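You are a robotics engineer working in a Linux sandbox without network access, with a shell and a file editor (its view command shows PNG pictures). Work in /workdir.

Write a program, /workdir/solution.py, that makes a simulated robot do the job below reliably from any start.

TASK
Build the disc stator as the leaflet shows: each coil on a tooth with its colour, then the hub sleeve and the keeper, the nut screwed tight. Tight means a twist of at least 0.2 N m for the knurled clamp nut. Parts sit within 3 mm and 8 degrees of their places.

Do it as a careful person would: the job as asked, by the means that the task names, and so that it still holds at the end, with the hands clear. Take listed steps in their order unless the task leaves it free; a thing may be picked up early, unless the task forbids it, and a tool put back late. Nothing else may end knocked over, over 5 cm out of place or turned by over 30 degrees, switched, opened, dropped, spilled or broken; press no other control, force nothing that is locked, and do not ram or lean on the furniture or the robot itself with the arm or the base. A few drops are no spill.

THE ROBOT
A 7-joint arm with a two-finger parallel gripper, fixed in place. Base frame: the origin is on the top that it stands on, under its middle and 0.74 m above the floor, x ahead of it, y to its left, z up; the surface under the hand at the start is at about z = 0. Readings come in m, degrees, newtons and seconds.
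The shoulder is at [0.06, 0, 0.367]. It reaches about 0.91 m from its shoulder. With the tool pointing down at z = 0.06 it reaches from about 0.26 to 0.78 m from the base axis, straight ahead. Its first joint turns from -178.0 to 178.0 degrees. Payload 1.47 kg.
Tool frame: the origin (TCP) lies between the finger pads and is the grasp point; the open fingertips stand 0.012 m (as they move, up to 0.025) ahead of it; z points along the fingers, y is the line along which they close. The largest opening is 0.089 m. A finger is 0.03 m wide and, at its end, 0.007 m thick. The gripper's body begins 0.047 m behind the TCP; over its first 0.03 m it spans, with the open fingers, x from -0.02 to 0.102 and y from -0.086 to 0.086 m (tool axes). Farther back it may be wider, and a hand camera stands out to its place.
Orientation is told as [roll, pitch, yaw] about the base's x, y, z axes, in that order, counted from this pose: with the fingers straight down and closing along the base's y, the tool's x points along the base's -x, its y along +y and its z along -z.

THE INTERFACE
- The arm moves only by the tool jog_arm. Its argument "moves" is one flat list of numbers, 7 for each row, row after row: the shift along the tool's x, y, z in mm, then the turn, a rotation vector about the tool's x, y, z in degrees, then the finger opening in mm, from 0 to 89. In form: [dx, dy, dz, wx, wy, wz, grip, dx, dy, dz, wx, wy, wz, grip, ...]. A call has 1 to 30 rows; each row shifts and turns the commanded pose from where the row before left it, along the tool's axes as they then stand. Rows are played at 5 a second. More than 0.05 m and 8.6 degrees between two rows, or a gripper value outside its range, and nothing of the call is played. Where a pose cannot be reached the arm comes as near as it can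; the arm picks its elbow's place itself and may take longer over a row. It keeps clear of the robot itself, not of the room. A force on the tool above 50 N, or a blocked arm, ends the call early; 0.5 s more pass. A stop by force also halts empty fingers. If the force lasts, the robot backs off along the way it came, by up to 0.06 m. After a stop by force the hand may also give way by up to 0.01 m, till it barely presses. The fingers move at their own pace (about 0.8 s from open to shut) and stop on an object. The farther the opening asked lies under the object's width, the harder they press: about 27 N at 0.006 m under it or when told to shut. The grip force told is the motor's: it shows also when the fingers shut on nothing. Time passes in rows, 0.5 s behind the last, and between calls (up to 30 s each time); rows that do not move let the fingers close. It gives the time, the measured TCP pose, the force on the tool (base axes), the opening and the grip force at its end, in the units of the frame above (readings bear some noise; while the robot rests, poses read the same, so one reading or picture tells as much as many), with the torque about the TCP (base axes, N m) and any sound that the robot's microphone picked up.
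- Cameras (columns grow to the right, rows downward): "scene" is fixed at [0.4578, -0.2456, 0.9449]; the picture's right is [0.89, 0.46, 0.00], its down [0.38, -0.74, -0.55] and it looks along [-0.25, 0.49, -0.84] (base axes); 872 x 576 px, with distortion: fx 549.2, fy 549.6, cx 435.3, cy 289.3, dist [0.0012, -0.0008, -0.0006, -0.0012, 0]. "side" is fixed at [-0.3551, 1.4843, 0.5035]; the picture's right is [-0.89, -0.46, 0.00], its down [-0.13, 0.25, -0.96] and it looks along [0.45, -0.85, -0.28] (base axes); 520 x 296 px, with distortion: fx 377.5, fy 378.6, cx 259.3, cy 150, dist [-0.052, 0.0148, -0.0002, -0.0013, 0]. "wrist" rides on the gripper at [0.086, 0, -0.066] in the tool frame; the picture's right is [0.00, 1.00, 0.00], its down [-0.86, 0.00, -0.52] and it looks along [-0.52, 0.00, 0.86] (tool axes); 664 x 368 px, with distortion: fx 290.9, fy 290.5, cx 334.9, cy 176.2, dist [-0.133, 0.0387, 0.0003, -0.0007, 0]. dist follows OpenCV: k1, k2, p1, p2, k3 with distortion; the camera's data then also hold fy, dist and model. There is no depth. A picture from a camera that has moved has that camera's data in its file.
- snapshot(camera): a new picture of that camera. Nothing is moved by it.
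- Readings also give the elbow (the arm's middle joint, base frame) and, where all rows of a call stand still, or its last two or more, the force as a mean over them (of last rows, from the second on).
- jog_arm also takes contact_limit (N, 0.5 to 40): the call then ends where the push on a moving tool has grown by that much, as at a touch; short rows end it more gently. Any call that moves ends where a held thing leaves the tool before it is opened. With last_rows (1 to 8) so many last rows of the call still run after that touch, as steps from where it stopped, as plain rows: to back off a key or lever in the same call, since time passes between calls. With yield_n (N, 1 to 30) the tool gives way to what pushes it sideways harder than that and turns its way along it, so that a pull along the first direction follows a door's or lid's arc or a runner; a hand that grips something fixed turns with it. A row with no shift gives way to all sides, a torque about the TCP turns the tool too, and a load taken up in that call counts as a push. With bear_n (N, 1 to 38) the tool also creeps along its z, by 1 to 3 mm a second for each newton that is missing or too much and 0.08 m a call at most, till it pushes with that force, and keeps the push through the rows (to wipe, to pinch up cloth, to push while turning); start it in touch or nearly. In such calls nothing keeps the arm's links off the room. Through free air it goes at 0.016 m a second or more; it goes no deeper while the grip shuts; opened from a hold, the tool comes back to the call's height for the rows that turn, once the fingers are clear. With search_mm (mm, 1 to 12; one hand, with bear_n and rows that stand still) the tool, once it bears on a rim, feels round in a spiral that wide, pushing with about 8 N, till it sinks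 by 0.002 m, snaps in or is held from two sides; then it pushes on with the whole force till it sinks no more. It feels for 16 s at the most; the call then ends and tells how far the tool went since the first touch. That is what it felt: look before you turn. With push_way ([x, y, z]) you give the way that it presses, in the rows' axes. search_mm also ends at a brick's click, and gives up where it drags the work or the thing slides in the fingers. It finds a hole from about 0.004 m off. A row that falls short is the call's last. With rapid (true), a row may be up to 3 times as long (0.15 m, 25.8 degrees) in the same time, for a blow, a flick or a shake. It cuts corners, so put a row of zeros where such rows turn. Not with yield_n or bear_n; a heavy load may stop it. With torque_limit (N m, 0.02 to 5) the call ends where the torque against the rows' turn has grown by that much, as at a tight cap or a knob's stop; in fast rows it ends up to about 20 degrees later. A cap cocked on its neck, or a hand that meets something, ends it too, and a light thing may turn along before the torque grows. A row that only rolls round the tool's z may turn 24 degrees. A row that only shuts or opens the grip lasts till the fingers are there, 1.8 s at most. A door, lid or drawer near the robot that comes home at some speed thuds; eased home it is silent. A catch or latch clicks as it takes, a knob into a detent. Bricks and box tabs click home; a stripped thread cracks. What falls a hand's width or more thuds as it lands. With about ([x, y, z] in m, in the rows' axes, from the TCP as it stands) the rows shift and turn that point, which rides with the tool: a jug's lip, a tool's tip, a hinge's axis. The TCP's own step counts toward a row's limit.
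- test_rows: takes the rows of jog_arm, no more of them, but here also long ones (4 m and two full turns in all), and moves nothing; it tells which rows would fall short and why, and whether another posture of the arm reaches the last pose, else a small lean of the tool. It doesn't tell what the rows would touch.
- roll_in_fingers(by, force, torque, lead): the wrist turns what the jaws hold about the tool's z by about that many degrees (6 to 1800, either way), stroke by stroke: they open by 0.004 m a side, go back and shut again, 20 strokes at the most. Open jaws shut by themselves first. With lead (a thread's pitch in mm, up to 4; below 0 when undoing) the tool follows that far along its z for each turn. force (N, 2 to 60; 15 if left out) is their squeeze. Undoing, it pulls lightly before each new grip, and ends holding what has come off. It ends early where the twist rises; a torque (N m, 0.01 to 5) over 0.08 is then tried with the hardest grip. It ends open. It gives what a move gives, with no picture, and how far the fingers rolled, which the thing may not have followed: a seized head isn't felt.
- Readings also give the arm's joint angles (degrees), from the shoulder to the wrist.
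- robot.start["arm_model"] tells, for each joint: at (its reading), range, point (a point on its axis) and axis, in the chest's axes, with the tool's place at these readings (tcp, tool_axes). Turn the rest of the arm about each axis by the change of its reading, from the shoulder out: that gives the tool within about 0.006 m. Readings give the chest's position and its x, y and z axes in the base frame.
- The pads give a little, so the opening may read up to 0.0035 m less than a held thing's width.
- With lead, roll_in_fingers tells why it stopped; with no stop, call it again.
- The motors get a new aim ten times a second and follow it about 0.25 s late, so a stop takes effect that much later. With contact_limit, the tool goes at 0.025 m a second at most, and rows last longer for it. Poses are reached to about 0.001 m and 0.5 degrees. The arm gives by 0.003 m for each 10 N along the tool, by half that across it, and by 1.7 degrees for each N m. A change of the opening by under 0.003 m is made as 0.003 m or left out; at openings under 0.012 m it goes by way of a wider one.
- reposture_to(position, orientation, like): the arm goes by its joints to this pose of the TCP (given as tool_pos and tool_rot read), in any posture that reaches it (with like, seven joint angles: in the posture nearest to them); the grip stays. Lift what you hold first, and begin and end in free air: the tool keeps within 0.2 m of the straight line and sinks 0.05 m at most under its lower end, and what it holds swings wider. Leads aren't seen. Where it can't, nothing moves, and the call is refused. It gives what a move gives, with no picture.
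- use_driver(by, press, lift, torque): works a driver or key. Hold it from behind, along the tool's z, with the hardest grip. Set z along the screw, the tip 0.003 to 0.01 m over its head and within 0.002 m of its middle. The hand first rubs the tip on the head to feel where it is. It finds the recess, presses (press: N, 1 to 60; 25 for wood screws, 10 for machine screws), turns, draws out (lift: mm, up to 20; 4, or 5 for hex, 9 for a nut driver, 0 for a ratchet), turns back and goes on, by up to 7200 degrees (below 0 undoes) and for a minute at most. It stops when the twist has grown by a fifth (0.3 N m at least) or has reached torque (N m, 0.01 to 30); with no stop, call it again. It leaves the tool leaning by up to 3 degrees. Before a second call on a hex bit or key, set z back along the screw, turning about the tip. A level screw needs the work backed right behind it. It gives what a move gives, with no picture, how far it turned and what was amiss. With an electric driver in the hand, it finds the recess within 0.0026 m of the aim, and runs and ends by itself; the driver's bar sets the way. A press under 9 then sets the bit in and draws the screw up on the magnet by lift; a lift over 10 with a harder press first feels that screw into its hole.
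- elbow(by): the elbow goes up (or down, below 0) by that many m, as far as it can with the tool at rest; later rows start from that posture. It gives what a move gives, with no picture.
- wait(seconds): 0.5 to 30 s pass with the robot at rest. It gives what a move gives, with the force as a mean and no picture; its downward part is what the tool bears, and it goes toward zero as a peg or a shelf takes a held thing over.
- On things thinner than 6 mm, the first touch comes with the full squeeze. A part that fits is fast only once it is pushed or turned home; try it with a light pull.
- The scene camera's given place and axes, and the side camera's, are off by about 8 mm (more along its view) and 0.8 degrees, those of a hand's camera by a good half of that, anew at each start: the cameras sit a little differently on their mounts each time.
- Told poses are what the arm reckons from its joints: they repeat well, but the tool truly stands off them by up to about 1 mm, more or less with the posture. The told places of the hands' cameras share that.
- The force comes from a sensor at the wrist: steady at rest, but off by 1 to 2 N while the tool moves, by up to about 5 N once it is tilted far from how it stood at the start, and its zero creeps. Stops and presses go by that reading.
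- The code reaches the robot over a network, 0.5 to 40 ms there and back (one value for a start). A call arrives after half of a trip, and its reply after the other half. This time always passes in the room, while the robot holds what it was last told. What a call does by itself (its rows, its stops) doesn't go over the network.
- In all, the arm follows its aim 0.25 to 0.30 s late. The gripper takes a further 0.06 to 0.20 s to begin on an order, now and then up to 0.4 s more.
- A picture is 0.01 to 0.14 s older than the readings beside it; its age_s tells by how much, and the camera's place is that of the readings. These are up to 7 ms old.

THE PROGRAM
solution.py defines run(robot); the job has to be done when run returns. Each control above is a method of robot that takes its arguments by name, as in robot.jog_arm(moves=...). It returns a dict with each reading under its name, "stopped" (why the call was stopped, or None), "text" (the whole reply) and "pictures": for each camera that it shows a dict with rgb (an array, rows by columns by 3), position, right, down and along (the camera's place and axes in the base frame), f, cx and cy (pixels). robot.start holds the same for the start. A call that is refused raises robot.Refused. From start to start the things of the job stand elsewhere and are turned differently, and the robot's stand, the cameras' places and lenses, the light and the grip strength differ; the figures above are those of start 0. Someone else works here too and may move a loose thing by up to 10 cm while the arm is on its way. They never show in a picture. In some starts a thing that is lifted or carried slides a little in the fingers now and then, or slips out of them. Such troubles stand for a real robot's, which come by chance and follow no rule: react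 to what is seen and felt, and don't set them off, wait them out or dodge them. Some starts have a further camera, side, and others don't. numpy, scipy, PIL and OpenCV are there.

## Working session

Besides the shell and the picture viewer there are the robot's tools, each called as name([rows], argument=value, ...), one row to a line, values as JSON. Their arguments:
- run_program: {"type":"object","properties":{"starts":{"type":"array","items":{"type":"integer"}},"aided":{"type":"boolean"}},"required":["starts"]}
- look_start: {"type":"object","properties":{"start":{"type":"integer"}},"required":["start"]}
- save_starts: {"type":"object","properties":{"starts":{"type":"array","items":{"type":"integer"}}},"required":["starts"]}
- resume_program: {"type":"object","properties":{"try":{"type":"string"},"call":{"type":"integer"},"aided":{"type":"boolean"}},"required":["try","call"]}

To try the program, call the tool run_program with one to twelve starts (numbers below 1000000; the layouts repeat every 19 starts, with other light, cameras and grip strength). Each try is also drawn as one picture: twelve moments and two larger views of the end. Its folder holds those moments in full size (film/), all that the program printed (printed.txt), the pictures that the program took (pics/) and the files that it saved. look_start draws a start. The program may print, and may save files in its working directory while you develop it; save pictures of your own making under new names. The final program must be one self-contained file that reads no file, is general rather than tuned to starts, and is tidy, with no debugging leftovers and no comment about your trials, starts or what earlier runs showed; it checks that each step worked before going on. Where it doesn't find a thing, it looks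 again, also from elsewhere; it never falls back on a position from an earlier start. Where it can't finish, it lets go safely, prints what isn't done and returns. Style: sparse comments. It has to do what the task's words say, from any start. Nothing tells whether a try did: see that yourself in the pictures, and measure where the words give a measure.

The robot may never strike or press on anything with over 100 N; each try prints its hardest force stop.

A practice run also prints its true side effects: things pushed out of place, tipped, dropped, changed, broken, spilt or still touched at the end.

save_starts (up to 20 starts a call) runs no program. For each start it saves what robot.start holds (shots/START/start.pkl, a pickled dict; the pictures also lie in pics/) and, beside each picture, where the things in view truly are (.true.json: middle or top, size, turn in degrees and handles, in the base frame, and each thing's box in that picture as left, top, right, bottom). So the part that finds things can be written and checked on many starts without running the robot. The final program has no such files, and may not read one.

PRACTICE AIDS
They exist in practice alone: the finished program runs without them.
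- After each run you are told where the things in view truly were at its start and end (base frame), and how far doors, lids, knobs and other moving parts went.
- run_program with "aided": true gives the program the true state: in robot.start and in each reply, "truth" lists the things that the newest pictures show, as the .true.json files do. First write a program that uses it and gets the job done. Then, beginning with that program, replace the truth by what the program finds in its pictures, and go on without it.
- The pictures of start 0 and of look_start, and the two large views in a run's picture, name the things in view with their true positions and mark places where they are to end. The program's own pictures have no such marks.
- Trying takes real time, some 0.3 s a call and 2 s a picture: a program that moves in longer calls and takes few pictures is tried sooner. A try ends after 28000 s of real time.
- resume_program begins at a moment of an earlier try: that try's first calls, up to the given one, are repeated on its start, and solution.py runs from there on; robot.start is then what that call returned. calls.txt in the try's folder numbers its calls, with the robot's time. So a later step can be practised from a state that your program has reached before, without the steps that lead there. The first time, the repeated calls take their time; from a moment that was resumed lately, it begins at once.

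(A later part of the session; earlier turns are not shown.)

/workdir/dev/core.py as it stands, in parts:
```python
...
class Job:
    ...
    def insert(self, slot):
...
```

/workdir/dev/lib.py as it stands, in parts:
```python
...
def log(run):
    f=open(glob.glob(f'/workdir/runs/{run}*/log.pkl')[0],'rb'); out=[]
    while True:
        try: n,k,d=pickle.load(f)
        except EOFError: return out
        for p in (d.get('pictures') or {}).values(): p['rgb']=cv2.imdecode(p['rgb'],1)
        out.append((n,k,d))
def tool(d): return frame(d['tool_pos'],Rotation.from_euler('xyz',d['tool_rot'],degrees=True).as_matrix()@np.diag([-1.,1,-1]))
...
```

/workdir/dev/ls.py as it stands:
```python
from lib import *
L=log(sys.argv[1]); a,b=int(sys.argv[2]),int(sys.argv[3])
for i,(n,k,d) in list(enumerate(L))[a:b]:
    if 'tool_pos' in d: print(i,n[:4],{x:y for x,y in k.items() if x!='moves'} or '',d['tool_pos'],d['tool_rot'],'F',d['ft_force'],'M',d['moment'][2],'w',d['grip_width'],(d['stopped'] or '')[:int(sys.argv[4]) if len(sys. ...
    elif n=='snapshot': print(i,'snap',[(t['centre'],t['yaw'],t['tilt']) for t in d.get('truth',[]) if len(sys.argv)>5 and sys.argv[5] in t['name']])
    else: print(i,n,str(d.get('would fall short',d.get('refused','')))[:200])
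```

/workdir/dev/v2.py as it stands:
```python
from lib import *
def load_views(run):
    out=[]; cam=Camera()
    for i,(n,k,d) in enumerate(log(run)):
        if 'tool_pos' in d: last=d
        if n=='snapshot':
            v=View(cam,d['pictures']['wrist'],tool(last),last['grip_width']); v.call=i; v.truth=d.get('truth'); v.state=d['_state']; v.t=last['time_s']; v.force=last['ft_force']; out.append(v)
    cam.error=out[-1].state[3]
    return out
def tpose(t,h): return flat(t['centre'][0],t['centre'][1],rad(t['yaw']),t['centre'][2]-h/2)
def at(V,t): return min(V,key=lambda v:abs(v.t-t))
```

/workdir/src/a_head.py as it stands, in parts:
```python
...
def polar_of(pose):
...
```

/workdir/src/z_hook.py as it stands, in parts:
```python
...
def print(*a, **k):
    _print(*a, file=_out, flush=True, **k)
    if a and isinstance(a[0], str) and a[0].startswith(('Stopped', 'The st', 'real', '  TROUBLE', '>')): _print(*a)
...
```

View /workdir/v/a.png

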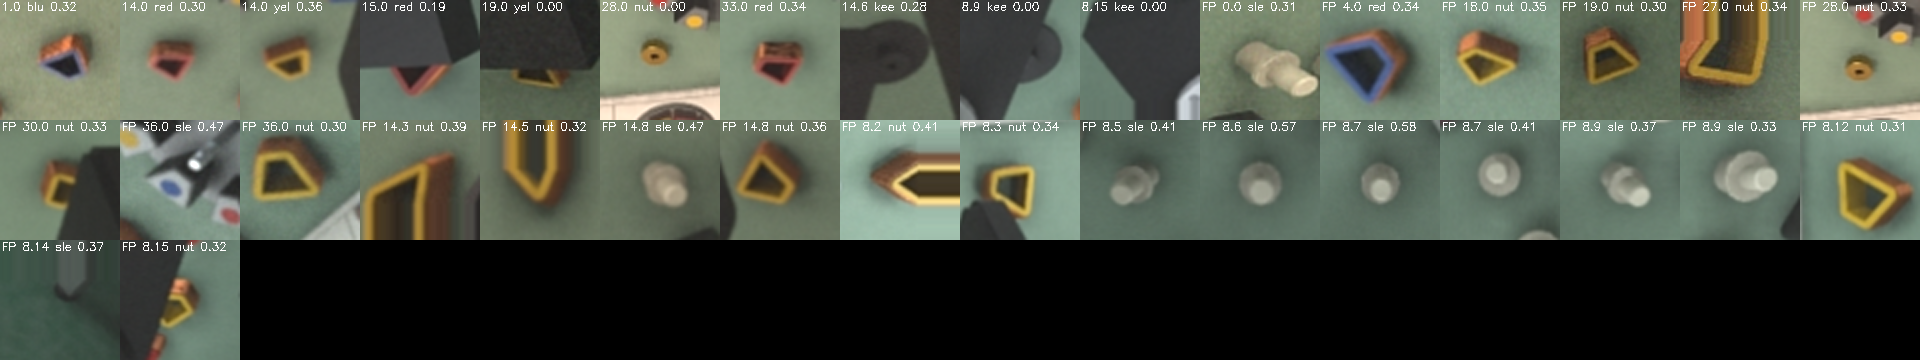

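run_program(starts=[105,106,107,108,109,110,111,112,113], aided=true)

```text
start 105: the program ran to its end; ended at 326 s after 289 calls; force stops 0; side effects: none; picture: runs/019_start105/film.png
truly, at the start (base frame, m): toothed stator disc middle [0.159, -0.212, 0.029], turned 166.0 degrees; red coil middle [0.16, 0.067, 0.01], turned 9.0 degrees; yellow coil middle [0.477, -0.364, 0.01], turned 172.0 degrees; blue coil middle [0.223, 0.411, 0.01], turned -132.0 degrees; red coil middle [0.353, -0.222, 0.01], turned -65.0 degrees; yellow coil middle [0.208, 0.162, 0.01], turned -77.0 degrees; blue coil middle [0.253, -0.389, 0.01], turned -60.0 degrees; red coil middle [0.381, 0.299, 0.01], turned -60.0 degrees; yellow coil middle [0.434, 0.196, 0.01], turned 57.0 degrees; blue coil middle [0.373, 0.061, 0.01], turned -164.0 degrees; hub sleeve middle [0.327, -0.364, 0.01], turned -145.0 degrees; coil keeper middle [0.142, 0.268, 0.009], turned -55.0 degrees; knurled clamp nut middle [0.168, -0.48, 0.008], turned -72.0 degrees
truly, at the end (base frame, m): toothed stator disc middle [0.159, -0.21, 0.029], turned 167.0 degrees; red coil middle [0.172, -0.153, 0.022], turned 77.0 degrees; yellow coil middle [0.128, -0.26, 0.022], turned -123.0 degrees; blue coil middle [0.105, -0.187, 0.022], turned 157.0 degrees; red coil middle [0.202, -0.25, 0.022], turned -43.0 degrees; yellow coil middle [0.132, -0.157, 0.022], turned 118.0 degrees; blue coil middle [0.167, -0.268, 0.022], turned -83.0 degrees; red coil middle [0.103, -0.227, 0.022], turned -163.0 degrees; yellow coil middle [0.218, -0.213, 0.022], turned -2.0 degrees; blue coil middle [0.206, -0.175, 0.022], turned 37.0 degrees; hub sleeve middle [0.327, -0.364, 0.01], turned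 -145.0 degrees; coil keeper middle [0.142, 0.268, 0.009], turned -55.0 degrees; knurled clamp nut middle [0.168, -0.48, 0.008], turned -72.0 degrees
  TROUBLE the red part is not where it was 123.4
  TROUBLE the red part has gone 127.6
  TROUBLE the yellow part is not where it was 189.2
  TROUBLE there is no room to take and fit a sleeve part 324.1
  TROUBLE there is no room to take and fit a sleeve part 324.1
  TROUBLE there is no room to take and fit a sleeve part 324.1
  TROUBLE there is no room to take and fit a sleeve part 324.1
  TROUBLE there is no room to take and fit a sleeve part 324.1
  TROUBLE there is no room to take and fit a sleeve part 324.1
  TROUBLE there is no room to take and fit a sleeve part 324.1
  TROUBLE there is no room to take and fit a sleeve part 324.1
  TROUBLE there is no room to take and fit a sleeve part 324.1
  TROUBLE there is no room to take and fit a sleeve part 324.1
Stopped: there is no room to take and fit a sleeve part. Not done: 1 x sleeve, 1 x keeper, 1 x nut, tightening the nut.
real 323 s, cpu 27 s

start 106: the program ran to its end; ended at 499 s after 308 calls; force stops 0; side effects: none; picture: runs/019_start106/film.png
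truly, at the start (base frame, m): toothed stator disc middle [0.231, 0.348, 0.029], turned 0.0 degrees; red coil middle [0.188, 0.177, 0.01], turned 172.0 degrees; yellow coil middle [0.562, 0.488, 0.01], turned 157.0 degrees; blue coil middle [0.048, 0.42, 0.01], turned 40.0 degrees; red coil middle [0.497, 0.103, 0.01], turned 135.0 degrees; yellow coil middle [-0.079, 0.368, 0.01], turned -119.0 degrees; blue coil middle [0.458, 0.394, 0.01], turned 67.0 degrees; red coil middle [-0.212, 0.389, 0.01], turned 126.0 degrees; yellow coil middle [0.05, 0.319, 0.01], turned -6.0 degrees; blue coil middle [0.283, 0.185, 0.01], turned -49.0 degrees; hub sleeve middle [0.472, 0.179, 0.01], turned -28.0 degrees; coil keeper middle [-0.038, 0.26, 0.009], turned -9.0 degrees; knurled clamp nut middle [0.365, 0.151, 0.008], turned -136.0 degrees; leaflet middle [0.11, 0.574, 0.133], turned 1.0 degrees
truly, at the end (base frame, m): toothed stator disc middle [0.231, 0.348, 0.029], turned 0.0 degrees; red coil middle [0.282, 0.377, 0.022], turned 30.0 degrees; yellow coil middle [0.251, 0.403, 0.022], turned 70.0 degrees; blue coil middle [0.193, 0.302, 0.022], turned -130.0 degrees; red coil middle [0.179, 0.378, 0.022], turned 150.0 degrees; yellow coil middle [0.173, 0.338, 0.022], turned -170.0 degrees; blue coil middle [0.21, 0.404, 0.022], turned 110.0 degrees; red coil middle [0.231, 0.289, 0.022], turned -90.0 degrees; yellow coil middle [0.269, 0.303, 0.022], turned -50.0 degrees; blue coil middle [0.288, 0.338, 0.022], turned -10.0 degrees; hub sleeve middle [0.231, 0.348, 0.022], turned 21.0 degrees; coil keeper middle [0.23, 0.348, 0.041], turned -39.0 degrees; knurled clamp nut middle [0.231, 0.348, 0.058], turned 30.0 degrees; leaflet middle [0.11, 0.574, 0.133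], turned 1.0 degrees
  TROUBLE the sleeve part is not where it was 252.8
The stator is built and the nut is tight.
real 499 s, cpu 22 s

start 107: the program ran to its end; ended at 599 s after 383 calls; force stops 0; side effects: none; picture: runs/019_start107/film.png
truly, at the start (base frame, m): toothed stator disc middle [0.417, -0.028, 0.029], turned -45.0 degrees; red coil middle [0.57, 0.013, 0.01], turned 30.0 degrees; yellow coil middle [0.286, -0.167, 0.01], turned 150.0 degrees; blue coil middle [0.254, 0.078, 0.01], turned 95.0 degrees; red coil middle [0.597, -0.094, 0.01], turned -151.0 degrees; yellow coil middle [0.358, 0.156, 0.01], turned 102.0 degrees; blue coil middle [0.697, -0.136, 0.01], turned -64.0 degrees; red coil middle [0.438, 0.282, 0.01], turned -154.0 degrees; yellow coil middle [0.185, 0.174, 0.01], turned 69.0 degrees; blue coil middle [0.45, -0.263, 0.01], turned -69.0 degrees; hub sleeve middle [0.624, -0.438, 0.01], turned 159.0 degrees; coil keeper middle [0.302, 0.437, 0.009], turned -145.0 degrees; knurled clamp nut middle [0.744, -0.209, 0.008], turned 172.0 degrees
truly, at the end (base frame, m): toothed stator disc middle [0.415, -0.029, 0.029], turned -46.0 degrees; red coil middle [0.402, 0.028, 0.022], turned 104.0 degrees; yellow coil middle [0.409, -0.088, 0.022], turned -95.0 degrees; blue coil middle [0.441, 0.024, 0.022], turned 64.0 degrees; red coil middle [0.373, -0.07, 0.022], turned -135.0 degrees; yellow coil middle [0.368, 0.006, 0.022], turned 144.0 degrees; blue coil middle [0.448, -0.078, 0.022], turned -57.0 degrees; red coil middle [0.472, -0.046, 0.022], turned -16.0 degrees; yellow coil middle [0.47, -0.005, 0.022], turned 24.0 degrees; blue coil middle [0.357, -0.033, 0.022], turned -176.0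 degrees; hub sleeve middle [0.416, -0.029, 0.022], turned 143.0 degrees; coil keeper middle [0.416, -0.029, 0.041], turned 144.0 degrees; knurled clamp nut middle [0.415, -0.029, 0.058], turned -39.0 degrees; leaflet middle [0.681, 0.145, 0.133], turned -45.0 degrees
  TROUBLE the sleeve part slipped out of the fingers 314.3
  TROUBLE the sleeve part has gone 318.2
  TROUBLE the nut part has gone 373.5
  TROUBLE the nut part slipped out of the fingers 397.3
The stator is built and the nut is tight.
real 601 s, cpu 28 s

start 108: the program ran to its end; ended at 529 s after 342 calls; force stops 0; side effects: none; picture: runs/019_start108/film.png
truly, at the start (base frame, m): toothed stator disc middle [0.231, 0.184, 0.029], turned 179.0 degrees; red coil middle [-0.131, 0.229, 0.01], turned -74.0 degrees; yellow coil middle [0.466, 0.413, 0.01], turned 76.0 degrees; blue coil middle [0.092, 0.263, 0.01], turned 68.0 degrees; red coil middle [0.485, 0.082, 0.01], turned 117.0 degrees; yellow coil middle [0.223, 0.37, 0.01], turned -19.0 degrees; blue coil middle [0.377, 0.091, 0.01], turned 176.0 degrees; red coil middle [-0.002, 0.319, 0.01], turned -111.0 degrees; yellow coil middle [0.127, 0.407, 0.01], turned -91.0 degrees; blue coil middle [0.386, 0.251, 0.01], turned -104.0 degrees; hub sleeve middle [0.535, 0.485, 0.01], turned 17.0 degrees; coil keeper middle [0.02, 0.417, 0.009], turned 175.0 degrees; knurled clamp nut middle [0.373, 0.39, 0.008], turned 155.0 degrees
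truly, at the end (base frame, m): toothed stator disc middle [0.231, 0.183, 0.029], turned 179.0 degrees; red coil middle [0.179, 0.155, 0.022], turned -151.0 degrees; yellow coil middle [0.194, 0.229, 0.022], turned 129.0 degrees; blue coil middle [0.173, 0.194, 0.022], turned 169.0 degrees; red coil middle [0.232, 0.242, 0.022], turned 88.0 degrees; yellow coil middle [0.289, 0.192, 0.022], turned 9.0 degrees; blue coil middle [0.25, 0.127, 0.022], turned -70.0 degrees; red coil middle [0.281, 0.152, 0.022], turned -31.0 degrees; yellow coil middle [0.209, 0.127, 0.022], turned -111.0 degrees; blue coil middle [0.269, 0.227, 0.022], turned 49.0 degrees; hub sleeve middle [0.231, 0.182, 0.022], turned 1.0 degrees; coil keeper middle [0.231, 0.183, 0.041], turned 105.0 degrees; knurled clamp nut middle [0.231, 0.183, 0.061], turned -70.0 degrees; leaflet middle [0.239, 0.6, 0.133], turned 5.0 degrees
  TROUBLE the arm cannot get at the red part that way 129.0
  TROUBLE the nut is not tight 438.8
  TROUBLE the nut is not tight 526.4
Stopped: the nut is not tight. Not done: tightening the nut.
real 576 s, cpu 27 s

start 109: the program ran to its end; ended at 167 s after 132 calls; force stops 0; side effects: none; picture: runs/019_start109/film.png
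truly, at the start (base frame, m): toothed stator disc middle [0.446, -0.26, 0.029], turned 163.0 degrees; red coil middle [0.241, -0.281, 0.01], turned -166.0 degrees; yellow coil middle [0.6, -0.145, 0.01], turned -151.0 degrees; blue coil middle [0.484, -0.104, 0.01], turned 4.0 degrees; red coil middle [0.632, -0.336, 0.01], turned 68.0 degrees; yellow coil middle [0.178, -0.174, 0.01], turned -48.0 degrees; blue coil middle [0.704, -0.23, 0.01], turned -8.0 degrees; red coil middle [0.214, -0.037, 0.01], turned 123.0 degrees; yellow coil middle [0.162, 0.071, 0.01], turned 32.0 degrees; blue coil middle [0.685, -0.016, 0.01], turned 47.0 degrees; hub sleeve middle [0.85, -0.107, 0.01], turned -168.0 degrees; coil keeper middle [0.036, -0.183, 0.009], turned -134.0 degrees; knurled clamp nut middle [0.794, -0.228, 0.008], turned -169.0 degrees; leaflet middle [0.423, 0.127, 0.133], turned -2.0 degrees
truly, at the end (base frame, m): toothed stator disc middle [0.446, -0.26, 0.029], turned 163.0 degrees; red coil middle [0.388, -0.273, 0.022], turned -167.0 degrees; yellow coil middle [0.41, -0.307, 0.022], turned -127.0 degrees; blue coil middle [0.484, -0.104, 0.01], turned 4.0 degrees; red coil middle [0.463, -0.204, 0.022], turned 73.0 degrees; yellow coil middle [0.504, -0.267, 0.022], turned -7.0 degrees; blue coil middle [0.704, -0.23, 0.01], turned -8.0 degrees; red coil middle [0.486, -0.303, 0.022], turned -47.0 degrees; yellow coil middle [0.162, 0.071, 0.01], turned 32.0 degrees; blue coil middle [0.685, -0.016, 0.01], turned 47.0 degrees; hub sleeve middle [0.85, -0.107, 0.01], turned -168.0 degrees; coil keeper middle [0.036, -0.183, 0.009], turned -134.0 degrees; knurled clamp nut middle [0.794, -0.228, 0.008], turned -169.0 degrees; leaflet middle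 [0.423, 0.127, 0.133], turned -2.0 degrees
  TROUBLE there is no room to take and fit a yellow part 158.0
  TROUBLE there is no room to take and fit a yellow part 158.0
  TROUBLE there is no room to take and fit a yellow part 158.0
  TROUBLE there is no room to take and fit a yellow part 158.0
  TROUBLE there is no room to take and fit a yellow part 158.0
  TROUBLE there is no room to take and fit a yellow part 158.0
  TROUBLE there is no room to take and fit a yellow part 158.0
  TROUBLE there is no room to take and fit a yellow part 158.0
  TROUBLE there is no room to take and fit a yellow part 158.0
  TROUBLE there is no room to take and fit a yellow part 158.0
Stopped: there is no room to take and fit a yellow part. Not done: 1 x yellow, 3 x blue, 1 x sleeve, 1 x keeper, 1 x nut, tightening the nut.
real 182 s, cpu 23 s

start 110: the program ran to its end; ended at 96 s after 78 calls; force stops 0; side effects: none; picture: runs/019_start110/film.png
truly, at the start (base frame, m): toothed stator disc middle [0.35, 0.085, 0.029], turned -67.0 degrees; red coil middle [0.156, 0.123, 0.01], turned 35.0 degrees; yellow coil middle [0.602, 0.176, 0.01], turned 55.0 degrees; blue coil middle [0.203, 0.365, 0.01], turned 150.0 degrees; red coil middle [0.571, 0.262, 0.01], turned -36.0 degrees; yellow coil middle [0.236, 0.264, 0.01], turned -115.0 degrees; blue coil middle [0.694, 0.059, 0.01], turned -178.0 degrees; red coil middle [-0.127, 0.281, 0.01], turned 51.0 degrees; yellow coil middle [0.107, 0.37, 0.01], turned -160.0 degrees; blue coil middle [0.369, 0.251, 0.01], turned 113.0 degrees; hub sleeve middle [0.742, 0.147, 0.01], turned -66.0 degrees; coil keeper middle [0.057, 0.248, 0.009], turned -32.0 degrees; knurled clamp nut middle [0.408, 0.37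, 0.008], turned -5.0 degrees; leaflet middle [0.268, 0.536, 0.133], turned 3.0 degrees
truly, at the end (base frame, m): toothed stator disc middle [0.349, 0.084, 0.029], turned -68.0 degrees; red coil middle [0.156, 0.123, 0.01], turned 35.0 degrees; yellow coil middle [0.602, 0.176, 0.01], turned 55.0 degrees; blue coil middle [0.203, 0.365, 0.01], turned 150.0 degrees; red coil middle [0.395, 0.047, 0.022], turned -40.0 degrees; yellow coil middle [0.236, 0.264, 0.01], turned -115.0 degrees; blue coil middle [0.694, 0.059, 0.01], turned -178.0 degrees; yellow coil middle [0.107, 0.37, 0.01], turned -160.0 degrees; blue coil middle [0.369, 0.251, 0.01], turned 113.0 degrees; hub sleeve middle [0.742, 0.147, 0.01], turned -66.0 degrees; coil keeper middle [0.057, 0.248, 0.009], turned -32.0 degrees; knurled clamp nut middle [0.408, 0.37, 0.008], turned -5.0 degrees
  TROUBLE the arm cannot get at the red part that way 92.3
  TROUBLE the arm cannot get at the red part that way 92.3
  TROUBLE the arm cannot get at the red part that way 92.3
  TROUBLE the arm cannot get at the red part that way 92.3
  TROUBLE the arm cannot get at the red part that way 92.3
  TROUBLE the arm cannot get at the red part that way 92.3
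  TROUBLE the arm cannot get at the red part that way 92.3
  TROUBLE the arm cannot get at the red part that way 92.3
  TROUBLE the arm cannot get at the red part that way 92.3
  TROUBLE the arm cannot get at the red part that way 92.3
Stopped: the arm cannot get at the red part that way. Not done: 2 x red, 3 x yellow, 3 x blue, 1 x sleeve, 1 x keeper, 1 x nut, tightening the nut.
real 117 s, cpu 31 s

start 111: the program ran to its end; ended at 554 s after 325 calls; force stops 0; side effects: none; picture: runs/019_start111/film.png
truly, at the start (base frame, m): toothed stator disc middle [0.453, -0.064, 0.029], turned -45.0 degrees; red coil middle [0.35, 0.023, 0.01], turned 47.0 degrees; yellow coil middle [0.363, -0.182, 0.01], turned 18.0 degrees; blue coil middle [0.25, 0.113, 0.01], turned 37.0 degrees; red coil middle [0.467, -0.381, 0.01], turned -163.0 degrees; yellow coil middle [0.492, 0.078, 0.01], turned -57.0 degrees; blue coil middle [0.761, -0.301, 0.01], turned -19.0 degrees; red coil middle [0.329, 0.174, 0.01], turned -25.0 degrees; yellow coil middle [0.442, 0.133, 0.01], turned 122.0 degrees; blue coil middle [0.468, -0.233, 0.01], turned -26.0 degrees; hub sleeve middle [0.54, -0.176, 0.01], turned 94.0 degrees; coil keeper middle [0.199, 0.256, 0.009], turned 136.0 degrees; knurled clamp nut middle [0.619, -0.136, 0.008], turned -127.0 degrees; leaflet middle [0.661, 0.123, 0.133], turned -44.0 degrees
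truly, at the end (base frame, m): toothed stator disc middle [0.451, -0.064, 0.029], turned -45.0 degrees; red coil middle [0.435, -0.007, 0.022], turned 105.0 degrees; yellow coil middle [0.504, -0.039, 0.022], turned 25.0 degrees; blue coil middle [0.485, -0.112, 0.022], turned -55.0 degrees; red coil middle [0.508, -0.079, 0.022], turned -15.0 degrees; yellow coil middle [0.445, -0.124, 0.022], turned -95.0 degrees; blue coil middle [0.392, -0.07, 0.022], turned -175.0 degrees; red coil middle [0.41, -0.106, 0.022], turned -135.0 degrees; yellow coil middle [0.403, -0.03, 0.022], turned 145.0 degrees; blue coil middle [0.475, -0.011, 0.022], turned 65.0 degrees; hub sleeve middle [0.45, -0.065, 0.022], turned 98.0 degrees; coil keeper middle [0.45, -0.065, 0.041], turned 72.0 degrees; knurled clamp nut middle [0.451, -0.064, 0.058], turned 9.0 degrees; leaflet middle [0.661, 0.123, 0.133], turned -44.0 degrees
  TROUBLE the red part has gone 75.9
The stator is built and the nut is tight.
real 540 s, cpu 26 s

start 112: the program ran to its end; ended at 512 s after 322 calls; force stops 0; side effects: none; picture: runs/019_start112/film.png
truly, at the start (base frame, m): toothed stator disc middle [0.393, -0.019, 0.029], turned -44.0 degrees; red coil middle [0.522, 0.087, 0.01], turned 21.0 degrees; yellow coil middle [0.772, -0.014, 0.01], turned -124.0 degrees; blue coil middle [0.293, 0.352, 0.01], turned -136.0 degrees; red coil middle [0.333, -0.195, 0.01], turned 70.0 degrees; yellow coil middle [0.32, 0.115, 0.01], turned -95.0 degrees; blue coil middle [0.779, -0.119, 0.01], turned -171.0 degrees; red coil middle [0.26, 0.232, 0.01], turned 149.0 degrees; yellow coil middle [0.441, 0.159, 0.01], turned 7.0 degrees; blue coil middle [0.509, -0.18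, 0.01], turned -11.0 degrees; hub sleeve middle [0.537, -0.301, 0.01], turned -161.0 degrees; coil keeper middle [0.194, 0.077, 0.009], turned -69.0 degrees; knurled clamp nut middle [0.681, -0.08, 0.008], turned -169.0 degrees; leaflet middle [0.596, 0.219, 0.133], turned -44.0 degrees
truly, at the end (base frame, m): toothed stator disc middle [0.393, -0.019, 0.029], turned -44.0 degrees; red coil middle [0.352, -0.062, 0.022], turned -134.0 degrees; yellow coil middle [0.446, 0.007, 0.022], turned 28.0 degrees; blue coil middle [0.428, -0.066, 0.022], turned -54.0 degrees; red coil middle [0.376, 0.037, 0.022], turned 106.0 degrees; yellow coil middle [0.389, -0.078, 0.022], turned -94.0 degrees; blue coil middle [0.334, -0.026, 0.022], turned -173.0 degrees; red coil middle [0.45, -0.033, 0.022], turned -14.0 degrees; yellow coil middle [0.344, 0.014, 0.022], turned 146.0 degrees; blue coil middle [0.417, 0.035, 0.022], turned 66.0 degrees; hub sleeve middle [0.394, -0.019, 0.022], turned -138.0 degrees; coil keeper middle [0.394, -0.019, 0.041], turned -103.0 degrees; knurled clamp nut middle [0.393, -0.019, 0.058], turned -32.0 degrees; leaflet middle [0.596, 0.219, 0.133], turned -44.0 degrees
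  TROUBLE the yellow part is not where it was 146.6
The stator is built and the nut is tight.
real 480 s, cpu 26 s

start 113: the program ran to its end; ended at 566 s after 368 calls; force stops 0; side effects: none; picture: runs/019_start113/film.png
truly, at the start (base frame, m): toothed stator disc middle [0.236, -0.207, 0.029], turned -88.0 degrees; red coil middle [0.069, -0.167, 0.01], turned -65.0 degrees; yellow coil middle [0.368, -0.623, 0.01], turned 38.0 degrees; blue coil middle [0.335, 0.02, 0.01], turned 1.0 degrees; red coil middle [0.307, -0.393, 0.01], turned 151.0 degrees; yellow coil middle [0.36, 0.122, 0.01], turned 144.0 degrees; blue coil middle [0.255, -0.581, 0.01], turned 179.0 degrees; red coil middle [0.344, 0.218, 0.01], turned 64.0 degrees; yellow coil middle [0.186, -0.065, 0.01], turned -21.0 degrees; blue coil middle [0.051, -0.536, 0.01], turned 167.0 degrees; hub sleeve middle [0.379, -0.289, 0.01], turned 168.0 degrees; coil keeper middle [0.217, 0.099, 0.009], turned -98.0 degrees; knurled clamp nut middle [0.216, -0.363, 0.008], turned -77.0 degrees
truly, at the end (base frame, m): toothed stator disc middle [0.236, -0.205, 0.029], turned -88.0 degrees; red coil middle [0.177, -0.208, 0.022], turned -178.0 degrees; yellow coil middle [0.292, -0.224, 0.022], turned -18.0 degrees; blue coil middle [0.29, -0.184, 0.022], turned 22.0 degrees; red coil middle [0.267, -0.255, 0.022], turned -58.0 degrees; yellow coil middle [0.223, -0.148, 0.022], turned 102.0 degrees; blue coil middle [0.189, -0.17, 0.022], turned 142.0 degrees; red coil middle [0.263, -0.153, 0.022], turned 62.0 degrees; yellow coil middle [0.192, -0.245, 0.022], turned -137.0 degrees; blue coil middle [0.227, -0.263, 0.022], turned -98.0 degrees; hub sleeve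 middle [0.235, -0.205, 0.022], turned 137.0 degrees; coil keeper middle [0.235, -0.205, 0.041], turned -13.0 degrees; knurled clamp nut middle [0.236, -0.205, 0.058], turned 63.0 degrees; leaflet middle [0.515, -0.183, 0.133], turned -88.0 degrees
  TROUBLE the nut is not tight 491.5
The stator is built and the nut is tight.
real 603 s, cpu 27 s
```

```bash
cd /workdir; for s in 108 113; do grep -A30 "pick nut" runs/019_start$s/dev.txt | cut -c1-150; done; grep -h -B3 -A3 "slipped" runs/019_start107/dev.txt | cut -c1-150; grep -h -B1 "felt" runs/019*/dev.txt | grep felt | awk '{printf "%s ", $3}'; echo; grep -h pressed runs/019*/dev.txt | tr '\n' ' '
```

```text
 pick nut [0.373 0.389] 0/0.0 w 0.0281 J7 49.3 t 357.2
  held q 0.95[ 0.2 -0.9  0.7 -0.1  0.2  5.4] disc q 1.00 [ 0.5 -0.4  0.  -0.1]
  in h 7.8 [-0.1  0.5] [0.1, 0.0, 0.4] True
  pull 8.9 0.1 0.0
  roll [-1.2  1.6  7. ] the arm was blocked (arm near the robot's body); the commanded pose is now the measured one
  grip 28.0 0.0275 [-1.1, 0.7, 0.0] limit 0.32 38 0.03 
  grip 27.7 0.0275 [-3.5, 0.4, 0.2] limit 0.32 39 0.03 
  grip 28.2 0.0281 [-9.8, 1.5, 1.0] limit 0.27 38 0.01 
  grip 27.6 0.0275 [-12.0, 1.6, 2.3] limit 0.24 38 0.01 
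  grip 28.3 0.0281 [-3.5, 0.7, 0.2] limit 0.21 38 0.03 
  TROUBLE the nut is not tight 438.8
  roll [ 7.3 -0.5  6.2] the arm was blocked (arm near the robot's body); the commanded pose is now the measured one
  grip 27.9 0.0275 [11.3, -1.8, -0.1] limit 0.32 38 0.0 
  grip 27.9 0.0275 [12.4, -1.6, 0.0] limit 0.32 39 0.01 
  grip 27.9 0.0281 [-0.6, -0.3, 1.7] limit 0.27 39 0.03 
  grip 27.5 0.0273 [-9.9, 3.0, -0.2] limit 0.24 38 0.03 
  grip 28.0 0.0273 [-7.9, -0.2, -0.1] limit 0.21 38 0.03 
  TROUBLE the nut is not tight 526.4
Stopped: the nut is not tight. Not done: tightening the nut.
real 576 s, cpu 27 s
 pick nut [ 0.215 -0.362] 0/0.0 w 0.0275 J7 -30.7 t 320.5
  held q 0.97[ 0.1 -1.2  0.5  0.1  0.2  2.6] disc q 1.00 [-0.1 -0.3  0.1 -0.1]
  in h 7.5 [-0.2 -0.4] [1.2, -0.9, -3.9] True
  pull -0.1 -0.6 2.1
  held q 0.95[ 0.2  0.5  0.4  0.  -0.  -0. ] disc q 1.00 [0.2 0.  0.2 0. ]
  in h 8.0 [-0.3  0.4] [-0.1, 0.0, -0.7] True
  pull 0.2 -0.5 1.7
  held q 0.91[-0.5  0.4  0.2 -0.  -0.   0. ] disc q 1.00 [-0.4  0.3  0.  -0. ]
  in h 8.2 [0.3 0.2] [-0.5, 0.0, -0.8] True
  pull 0.1 -0.6 1.2
  held q 0.92[ 0.1 -0.1  0.4  0.1  0.1  0. ] disc q 1.00 [ 0.8 -0.3  0.2 -0.1]
  in h 8.5 [-1.2  0.2] [2.8, -3.6, -11.2] True
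  pull 12.5 -0.7 1.6
  roll [ 0.1 -0.6 -1. ] None
  roll [-0.6 -0.1 -3.1] None
  grip 26.8 0.0275 [-0.2, -0.2, 0.2] limit 0.32 38 0.03 
  grip 26.7 0.0281 [-0.4, -0.3, 0.2] limit 0.32 38 0.03 
  grip 27.0 0.0275 [-0.6, -1.4, 0.2] limit 0.27 37 0.01 
  grip 26.7 0.0275 [-1.0, -3.4, -0.1] limit 0.24 38 0.0 
  grip 26.8 0.0281 [-2.3, -2.9, 3.0] limit 0.21 38 0.03 
  TROUBLE the nut is not tight 491.5
  roll [-0.1  1.3 -0.5] the twist at the wrist rose to the torque asked for
  grip 27.0 0.0275 [1.9, 2.8, -0.1] limit 0.32 38 0.24 
  grip 26.3 0.0275 [1.2, 2.7, 0.0] limit 0.32 37 0.24 
  grip 27.3 0.0275 [0.0, 2.4, 1.3] limit 0.27 -30 -0.04 stopped in row 4: the torque grew by the amount as
The stator is built and the nut is tight.
real 603 s, cpu 27 s
  seated q 0.78 [-0.3  0.2  0.4  0.6 -0.   0.2]
 pick sleeve [ 0.623 -0.438] 8/0.3 w 0.028 J7 0.5 t 298.9
  held q 0.90[ 0.2 -0.2 -0.2 -0.  -0.  -0. ] pick sleeve [ 0.501 -0.34 ] 0/0.0 w 0.0275 J7 -1.7 t 311.6
  TROUBLE the sleeve part slipped out of the fingers 314.3
  search sleeve [ 0.43 -0.21] True 0
  TROUBLE the sleeve part has gone 318.2
  search sleeve [ 0.41 -0.32] True 1
--
  search nut [ 0.74 -0.21] True 0
 pick nut [ 0.743 -0.209] 8/0.3 w 0.0275 J7 -6.4 t 381.2
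  held q 0.73[ 0.1 -0.3  0.4  0.   0.2 -0. ] pick nut [ 0.6  -0.16] 0/0.0 w 0.0275 J7 -7.2 t 394.5
  TROUBLE the nut part slipped out of the fingers 397.3
  search nut [ 0.56 -0.04] True 0
 pick nut [ 0.57  -0.032] 0/0.0 w 0.028 J7 -5.0 t 403.6
  held q 0.82[-0.   0.2  0.7  0.   0.2 -0. ] disc q 0.99 [-0.2  0.2  0.3 -0. ]
-0.5 -0.1 0.1 0.3 -0.2 0.4 0.3 0.0 -0.4 0.2 -0.3 -0.1 -0.4 -1.0 0.2 
  pressed 0.3 True   pressed 0.2 True   pressed 0.8 True   pressed 0.3 True   pressed 0.1 True   pressed 0.3 True   pressed 0.4 True 
```

```bash
cd /workdir; cat > dev/v9.py <<'E'
from v2 import *
run,t0,t1,name=sys.argv[1],float(sys.argv[2]),float(sys.argv[3]),sys.argv[4]; t=0
for i,(n,k,d) in enumerate(log(run)):
    t=d.get('time_s',t)
    if t0<=t<=t1:
        if 'tool_pos' in d: print(i,t,n[:4],''.join(x[:5] for x in k if x!='moves'),d['tool_pos'],d['tool_rot'][2],'F',d['ft_force'],'w',d['grip_width'],(d['stopped'] or '')[:45],np.round(d['joint angles']).astype(int).tolist() if len(sys.argv)>5 else '')
        elif n=='snapshot': print(i,'snap',[(x['centre'],x['yaw'],x['tilt']) for x in d.get('truth',[]) if name in x['name']])
E
python3 dev/v9.py 019_start113 323 395 nut; python3 dev/v9.py 019_start108 362 405 nut j;  python3 dev/v9.py 019_start107 311 335 sleeve; python3 dev/v9.py 019_start107 394 400 nut
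```

```text
308 324.2 jog_  [0.2369, -0.2061, 0.0997] 127.5 F [-0.1, -0.2, -0.7] w 0.0275  
309 snap [([0.238, -0.207, 0.078], -63.0, 0)]
310 325.0 jog_  [0.2364, -0.2066, 0.092] 124.5 F [-0.3, -0.1, -0.7] w 0.0275  
311 326.3 jog_ conta [0.2363, -0.2065, 0.0866] 124.6 F [1.2, -0.9, -3.9] w 0.0275 stopped in row 3: the force on the tool chang 
312 327.6 jog_  [0.2365, -0.2067, 0.0867] 95.0 F [0.0, 0.2, -0.6] w 0.0275  
313 328.5 jog_  [0.2365, -0.2065, 0.0888] 94.6 F [0.2, 0.0, -0.5] w 0.0275  
314 330.0 jog_  [0.2359, -0.206, 0.0998] 124.8 F [-0.2, 0.1, -0.7] w 0.0275  
315 snap [([0.236, -0.207, 0.078], -66.0, 0)]
316 330.9 jog_  [0.237, -0.2069, 0.0913] 125.1 F [0.0, -0.2, -0.5] w 0.0275  
317 332.1 jog_ conta [0.2361, -0.2062, 0.0868] 124.7 F [-0.1, 0.0, -0.7] w 0.0275 stopped in row 3: the force on the tool chang 
318 333.4 jog_  [0.2365, -0.2062, 0.0867] 95.1 F [-0.2, -0.2, -0.5] w 0.0275  
319 334.2 jog_  [0.236, -0.2065, 0.0884] 94.9 F [-0.2, 0.1, -0.7] w 0.0275  
320 335.6 jog_  [0.2367, -0.2064, 0.0991] 124.7 F [-0.3, 0.0, -0.7] w 0.0275  
321 snap [([0.237, -0.207, 0.078], -67.0, 0)]
322 336.4 jog_  [0.2382, -0.2074, 0.0914] 125.1 F [0.0, -0.5, -0.3] w 0.0275  
323 337.7 jog_ conta [0.2367, -0.2065, 0.0867] 124.6 F [-0.5, 0.0, -0.8] w 0.0275 stopped in row 3: the force on the tool chang 
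324 339.0 jog_  [0.2371, -0.2063, 0.0862] 94.9 F [-0.1, -0.2, -0.6] w 0.0275  
325 339.8 jog_  [0.2371, -0.2063, 0.0874] 94.4 F [-0.4, -0.1, -0.7] w 0.0275  
326 341.1 jog_  [0.2361, -0.2067, 0.0991] 124.8 F [-0.1, -0.1, -0.7] w 0.0275  
327 snap [([0.236, -0.207, 0.078], -67.0, 0)]
328 342.0 jog_  [0.2363, -0.2062, 0.0917] 124.7 F [-0.1, -0.1, -0.7] w 0.0275  
329 343.1 jog_ conta [0.2359, -0.2065, 0.0866] 124.9 F [2.8, -3.6, -11.2] w 0.0275 stopped in row 3: the force on the tool chang 
330 344.5 jog_  [0.2367, -0.206, 0.0865] 95.0 F [2.6, 2.3, -0.7] w 0.0275  
331 345.2 jog_  [0.2363, -0.2058, 0.0881] 94.9 F [5.6, -1.6, -13.2] w 0.0275  
332 346.1 jog_  [0.2365, -0.2062, 0.0872] 94.7 F [-2.5, 3.9, 11.8] w 0.0275  
333 389.9 roll byleadtorqu [0.2371, -0.2075, 0.0788] -101.6 F [-0.3, -0.3, 0.0] w 0.0415  
295 362.0 jog_  [0.2294, 0.1844, 0.0926] -145.5 F [0.0, 0.1, -0.7] w 0.0281  [-57, 33, 85, 166, -75, 35, 64]
296 363.2 jog_ conta [0.2288, 0.1851, 0.0868] -145.4 F [0.1, 0.0, 0.4] w 0.0275 stopped in row 3: the force on the tool chang [-54, 33, 81, 165, -76, 34, 64]
297 364.6 jog_  [0.2289, 0.1851, 0.0867] -175.4 F [0.2, -0.1, 0.1] w 0.0275  [-53, 29, 81, 166, -73, 30, 93]
298 365.4 jog_  [0.2289, 0.185, 0.0867] -175.3 F [1.2, 2.8, -8.8] w 0.0275  [-53, 29, 81, 166, -73, 30, 93]
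299 366.2 jog_  [0.2289, 0.1851, 0.0867] -175.3 F [1.3, 3.3, -11.0] w 0.0275  [-53, 29, 81, 166, -73, 30, 92]
300 381.8 roll byleadtorqu [0.2281, 0.1855, 0.0868] 133.9 F [0.1, 0.0, -0.1] w 0.0415 the arm was blocked (arm near the robot's bod [-49, 10, 83, 170, -45, 14, 125]
301 385.9 jog_  [0.2291, 0.1839, 0.0802] -92.3 F [-0.3, -0.3, 0.1] w 0.0389  [-51, 32, 77, 165, -78, 32, 13]
302 387.1 jog_  [0.2287, 0.184, 0.0802] -92.3 F [-1.1, 0.7, 0.0] w 0.0275  [-51, 32, 77, 165, -78, 31, 13]
303 392.8 jog_ torqu [0.2277, 0.1849, 0.0797] -170.2 F [-5.9, 0.8, 2.7] w 0.0275  [-45, 20, 74, 166, -69, 20, 85]
304 394.2 jog_  [0.2277, 0.1849, 0.0797] -170.2 F [0.0, -0.1, 0.0] w 0.0391  [-45, 20, 73, 166, -69, 20, 85]
305 396.8 jog_  [0.2323, 0.1828, 0.0792] -93.0 F [-0.1, 0.1, -0.2] w 0.0391  [-50, 31, 77, 165, -78, 31, 13]
306 398.0 jog_  [0.2287, 0.1832, 0.0793] -92.8 F [-3.5, 0.4, 0.2] w 0.0275  [-50, 31, 77, 165, -78, 31, 13]
307 403.8 jog_ torqu [0.2268, 0.1846, 0.0792] -170.6 F [-7.4, 4.4, 0.0] w 0.0275  [-44, 20, 73, 166, -69, 20, 86]
254 311.6 jog_  [0.5016, -0.3404, 0.0328] 134.6 F [0.3, -0.2, 0.3] w 0.0275  
255 312.5 jog_  [0.5014, -0.3397, 0.0625] 134.7 F [0.3, -0.4, -0.2] w 0.0275  
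257 314.3 jog_  [0.4316, -0.2145, 0.0963] 142.4 F [0.2, -0.3, -0.1] w 0.0155 stopped in row 5: the held thing left the too 
259 315.8 jog_  [0.4219, -0.2071, 0.14] 142.4 F [0.4, -0.1, 0.2] w 0.0705  
260 snap [([0.414, -0.317, 0.01], 100.0, 180)]
262 318.2 jog_  [0.4141, -0.3175, 0.063] 138.6 F [-0.2, 0.0, 0.2] w 0.0425  
263 snap [([0.344, -0.304, 0.01], 102.0, 180)]
265 320.0 jog_  [0.4041, -0.3102, 0.1394] 138.6 F [0.3, -0.3, -0.1] w 0.0705  
266 snap [([0.344, -0.304, 0.01], 102.0, 180)]
268 322.2 jog_  [0.408, -0.3415, 0.2333] 77.8 F [0.2, -0.4, -0.1] w 0.0705  
269 snap [([0.344, -0.304, 0.01], 102.0, 180)]
271 326.1 jog_  [0.4184, -0.3156, 0.1864] -161.9 F [0.0, -0.3, 0.3] w 0.0705  
272 snap [([0.344, -0.304, 0.01], 102.0, 180)]
274 328.6 jog_  [0.3439, -0.3051, 0.0631] 132.5 F [0.5, -0.2, 0.0] w 0.0425  
275 snap [([0.344, -0.304, 0.01], 102.0, 180)]
276 329.4 jog_  [0.3433, -0.3035, 0.0582] 133.1 F [0.7, -0.5, -0.2] w 0.0425  
277 330.9 jog_ conta [0.3437, -0.3034, 0.0326] 132.7 F [0.6, 0.1, -0.1] w 0.0425  
278 snap [([0.344, -0.304, 0.01], 102.0, 180)]
279 332.1 jog_  [0.3438, -0.3034, 0.0327] 132.7 F [0.6, 0.0, 0.6] w 0.0275  
280 333.1 jog_  [0.3439, -0.3025, 0.0625] 132.7 F [0.1, 0.0, -0.7] w 0.0275  
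343 394.5 jog_  [0.6005, -0.1593, 0.03] 164.9 F [0.4, -0.1, 0.6] w 0.0275  
344 395.4 jog_  [0.6003, -0.1594, 0.0595] 164.8 F [-0.4, -0.1, 0.0] w 0.0275  
346 397.3 jog_  [0.5587, -0.0444, 0.1058] 174.1 F [0.2, -0.2, 0.2] w 0.016 stopped in row 4: the held thing left the too 
348 398.6 jog_  [0.5465, -0.0433, 0.1398] 174.0 F [0.2, -0.4, -0.2] w 0.0705  
349 snap [([0.572, -0.032, 0.008], -162.0, 0)]
```

```bash
cd /workdir; python3 dev/ls.py 019_start110 62 79 | cut -c1-260; cat runs/019_start110/dev.txt | head -8 | cut -c1-200; python3 - <<'E'
import sys; sys.path.insert(0,'/workdir/dev')
from lib import *
L=log('019_start110'); print([(j['range']) for j in L[0][2]['arm_model']['joints']] if 'joints' in L[0][2]['arm_model'] else L[0][2]['arm_model'])
print([d for n,k,d in L if n=='test_rows'][-1]['text'])
E
```

```text
62 jog_ {'contact_limit': 5} [0.3967, 0.0483, 0.0634] [-0.7, 0.5, -127.7] F [-1.7, -2.2, -1.0] M 0.04 w 0.042 stopped in row 4: th [-125  -67   28    3]
63 jog_ {'bear_n': 7, 'search_mm': 3, 'push_way': [-0.008726535498373935, 0.012216535649290348, 0.9998872955663181]} [0.3943, 0.0456, 0.043] [0.0, 0.5, -129.5] F [4.7, 4.3, 5.4] M 0.12 w 0.042  [-129  -77   29   12]
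64 jog_  [0.3941, 0.0457, 0.043] [0.0, 0.5, -129.4] F [0.1, 0.2, 0.0] M 0.0 w 0.05  [-129  -77   29   12]
65 jog_  [0.3909, 0.043, 0.0895] [-0.4, 0.4, -129.5] F [0.0, 0.0, -0.4] M 0.0 w 0.05  [-113  -62   31    0]
66 snap []
67 elbo {'by': 0.2} [0.3909, 0.0435, 0.0887] [-0.6, 0.5, -129.4] F [-0.3, 0.4, 0.0] M 0.0 w 0.05  [-150  -18   15  -31]
68 test_rows row 3, 4, 5 (row 3: joint 1, 2 at its end (1 is at the shoulder); short by 0.157 m and 21.0 degrees; another posture of the arm reaches the last pose)
69 test_rows row 3, 4, 5 (row 3: joint 1, 2 at its end (1 is at the shoulder); short by 0.211 m and 28.0 degrees; another posture of the arm reaches the last pose)
70 test_rows row 2, 3, 4 (row 2: joint 1 at its end (1 is at the shoulder); short by 0.017 m and 2.0 degrees; another posture of the arm reaches the last pose)
71 test_rows row 3, 4, 5 (row 3: joint 1, 2 at its end (1 is at the shoulder); short by 0.149 m and 5.0 degrees; another posture of the arm reaches the last pose)
72 test_rows row 3, 4, 5 (row 3: joint 1, 2 at its end (1 is at the shoulder); short by 0.093 m and 13.0 degrees; another posture of the arm reaches the last pose)
73 test_rows row 3, 4 (row 3: joint 1, 2 at its end (1 is at the shoulder); short by 0.149 m and 6.0 degrees; another posture of the arm reaches the last pose)
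74 test_rows row 3, 4, 5 (row 3: joint 1, 2 at its end (1 is at the shoulder); short by 0.115 m and 16.0 degrees; another posture of the arm reaches the last pose)
75 test_rows row 3, 4 (row 3: joint 1, 2 at its end (1 is at the shoulder); short by 0.101 m and 6.0 degrees; another posture of the arm reaches the last pose)
76 test_rows row 3, 4 (row 3: joint 1, 2 at its end (1 is at the shoulder); short by 0.156 m and 8.0 degrees; another posture of the arm reaches the last pose)
77 test_rows row 3, 4, 5 (row 3: joint 1, 2 at its end (1 is at the shoulder); short by 0.13 m and 5.0 degrees; another posture of the arm reaches the last pose)
78 jog_  [0.3909, 0.0446, 0.2089] [-0.4, 0.4, -129.4] F [-0.2, 0.1, -0.3] M 0.0 w 0.05  [-138   20   43  -58]
cal 3 [-0.1  1.7  1.5  4.1 -3.3  2.2] 0.17 [0.3517 0.0843 0.047 ] ybrybrybr
[('kee', 0.96), ('yel', 0.86), ('yel', 0.85), ('blu', 0.85), ('red', 0.83), ('red', 0.83), ('nut', 0.82), ('yel', 0.8), ('red', 0.68), ('blu', 0.64)] True
 pick red [0.57  0.259] 0/0.0 w 0.042 J7 6.5 t 60.5
  held q 0.68[ 0.6  0.1  0.7 -0.5 -0.2  1.1] disc q 1.00 [-1.7 -0.3  0.8  0.1]
  in h 20.1 [-0.5 -1.4] [-1.7, -2.2, -1.0] True
  felt h -0.3 [4.7, 4.3, 5.4]  88.4
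  seated q 0.57 [ 0.5  0.8  0.2 -2.4  0.2 -1.2]
  TROUBLE the arm cannot get at the red part that way 92.3
{'at': [44.5, -17.77, 7.88, 141.17, 2.77, 56.52, -129.6], 'range': [[-175.0, 175.0], [-116.0, 118.0], [-175.0, 175.0], [-3.0, 181.0], [-175.0, 175.0], [-95.0, 178.0], [-175.0, 175.0]], 'point': [[0.06, 0.0, 0.0], [0.06, 0.0, 0.0], [-0.0038, -0.0627, 0.2791], [0.0265, -0.0228, 0.2949], [0.2326, 0.2327, 0.1703], [0.2326, 0.2327, 0.1703], [0.2811, 0.2912, 0.0733]], 'axis': [[0.0, 0.0, 1.0], [-0.701, 0.7132, 0.0], [-0.2177, -0.2139, 0.9523], [-0.7875, 0.6149, -0.0419], [0.5311, 0.6426, -0.5522], [-0.7715, 0.6363, -0.0016], [0.0008, -0.0016, -1.0]], 'slides': [False, False, False, False, False, False, False], 'tcp': [0.2812, 0.2909, -0.0765], 'tool_axes': [[-1.0, -0.0015, -0.0008], [-0.0015, 1.0, -0.0016], [0.0008, -0.0016, -1.0]]}
would fall short: row 3, 4, 5 (row 3: joint 1, 2 at its end (1 is at the shoulder); short by 0.13 m and 5.0 degrees; another posture of the arm reaches the last pose)
```

```bash
cd /workdir; cat > dev/jt.py <<'E'
from lib import *
run=sys.argv[1]; a,b=int(sys.argv[2]),int(sys.argv[3]); step=int(sys.argv[4]) if len(sys.argv)>4 else 1
rows=[(i,n,d) for i,(n,k,d) in enumerate(log(run)) if 'tool_pos' in d and a<=i<b]
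for i,n,d in rows[::step]:
    p=polar_of(tool(d)); print(i,n[:4],'pol',np.round(p*[57.3,100,100,57.3,57.3,57.3]).astype(int).tolist(),'J',np.round(d['joint angles']).astype(int).tolist(),np.round(d['elbow'],2).tolist(),(d['stopped'] or '')[:40])
E
python3 dev/jt.py 019_start110 0 60; for r in 017_start102 017_start103 017_start104 019_start105 019_start106 019_start107 019_start108 019_start109 019_start111 019_start112 019_start113; do python3 - $r <<'E'
import sys; sys.path.insert(0,'/workdir/dev')
from lib import *
L=log(sys.argv[1]); J=np.array([d['joint angles'] for n,k,d in L[4:] if 'joint angles' in d])
print(sys.argv[1],J.min(0).astype(int),J.max(0).astype(int),'elbow calls',sum(n=='elbow' for n,k,d in L),'short',sum(bool(d.get('would fall short')) for n,k,d in L), 'elbow z',min(d['elbow'][2] for n,k,d in L[4:] if 'elbow' in d))
E
done
```

```text
0 star pol [53, 37, 29, -127, 0, 0] J [44, -18, 8, 141, 3, 56, -130] [0.03, -0.02, 0.66] 
1 jog_ pol [53, 36, 38, -127, 0, 0] J [44, -22, 7, 130, 3, 72, -130] [0.01, -0.04, 0.66] 
2 jog_ pol [53, 30, 38, -127, 0, 0] J [45, -36, 6, 140, 3, 76, -131] [-0.03, -0.09, 0.64] 
3 repo pol [53, 30, 38, 0, 0, 0] J [44, -36, 7, 140, 4, 76, -4] [-0.04, -0.08, 0.64] 
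6 jog_ pol [87, 35, 42, 0, 48, 0] J [75, -64, 13, 168, 26, 28, -18] [-0.01, -0.23, 0.54] 
9 jog_ pol [87, 30, 38, 0, 15, 0] J [67, -51, 15, 152, 15, 64, -13] [-0.03, -0.18, 0.59] 
12 jog_ pol [121, 36, 32, 0, 12, 0] J [164, -39, -39, 148, -31, 55, 25] [0.22, -0.01, 0.62] 
15 jog_ pol [121, 50, 36, 0, 42, 0] J [150, -18, -33, 145, -35, 9, 26] [0.12, 0.0, 0.66] 
43 jog_ pol [121, 42, 36, 0, 0, 0] J [152, -13, -28, 123, -6, 68, 6] [0.09, 0.01, 0.66] 
44 jog_ pol [13, 20, 16, -113, -20, -1] J [83, -57, -76, 160, -51, 78, -69] [0.08, -0.24, 0.54] 
45 jog_ pol [13, 35, 13, -113, -20, -1] J [118, -54, -102, 131, -53, 75, -72] [0.22, -0.19, 0.53] 
47 elbo pol [13, 35, 13, -113, -20, -1] J [150, -18, -137, 135, -16, 53, -100] [0.19, -0.03, 0.63] 
49 jog_ pol [27, 57, 6, -26, 0, 0] J [167, -58, -132, 98, -55, 50, 6] [0.33, -0.02, 0.49] 
51 jog_ pol [27, 57, 6, -28, 0, 0] J [167, -58, -132, 98, -55, 50, 4] [0.33, -0.02, 0.49] 
52 jog_ pol [27, 57, 3, -28, 0, 0] J [166, -63, -132, 97, -60, 50, 6] [0.34, -0.03, 0.47] 
54 jog_ pol [27, 57, 3, -28, 0, 0] J [166, -63, -132, 97, -60, 50, 6] [0.34, -0.03, 0.47] 
55 jog_ pol [27, 57, 6, -28, 0, 0] J [165, -60, -129, 98, -58, 52, 6] [0.33, -0.03, 0.48] 
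57 jog_ pol [27, 49, 6, -28, 0, 0] J [155, -51, -128, 118, -61, 44, 12] [0.3, -0.07, 0.53] 
58 jog_ pol [8, 42, 8, -45, 0, 0] J [127, -40, -124, 134, -60, 38, -3] [0.22, -0.14, 0.57] 
59 jog_ pol [8, 34, 8, -45, 0, 0] J [117, -30, -119, 149, -63, 30, 0] [0.18, -0.13, 0.61] 
017_start102 [  38  -63  -55   47  -60  -43 -119] [142  82  27 170  87  57  80] elbow calls 2 short 0 elbow z 0.355
017_start103 [ -53  -65 -169   70  -71   -6  -94] [161  25  26 172  46  63 162] elbow calls 8 short 0 elbow z 0.4442
017_start104 [ -94  -69 -167   53  -77    2 -104] [164  71  51 168  63  73 154] elbow calls 5 short 0 elbow z 0.4091
019_start105 [-142  -74 -148  105  -71   -1 -119] [166  47  57 172  66  79 107] elbow calls 4 short 0 elbow z 0.4972
019_start106 [-91 -50 -53  50 -60  -3 -95] [106  74  61 172  18  63 126] elbow calls 1 short 0 elbow z 0.3981
019_start107 [ -92  -73  -31   53  -23   -3 -111] [ 60  68  47 173  44  77 115] elbow calls 0 short 1 elbow z 0.4251
019_start108 [-101  -62  -52   60  -89  -22 -122] [100  73 122 173  51  62 124] elbow calls 4 short 2 elbow z 0.4121
019_start109 [ -91  -62  -43   70  -45    3 -100] [ -3  62  25 171  51  62 108] elbow calls 0 short 0 elbow z 0.456
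019_start111 [-105  -63  -58   42  -71   -2 -105] [ 95  80  67 171  42  61 175] elbow calls 2 short 0 elbow z 0.3661
019_start112 [-120  -64  -25   39  -98    0 -112] [ 61  79  90 168  53  82 117] elbow calls 3 short 1 elbow z 0.3708
019_start113 [-121  -73  -78   54  -70   -4 -106] [ 55  72  69 178  86  77 175] elbow calls 1 short 1 elbow z 0.4091
```

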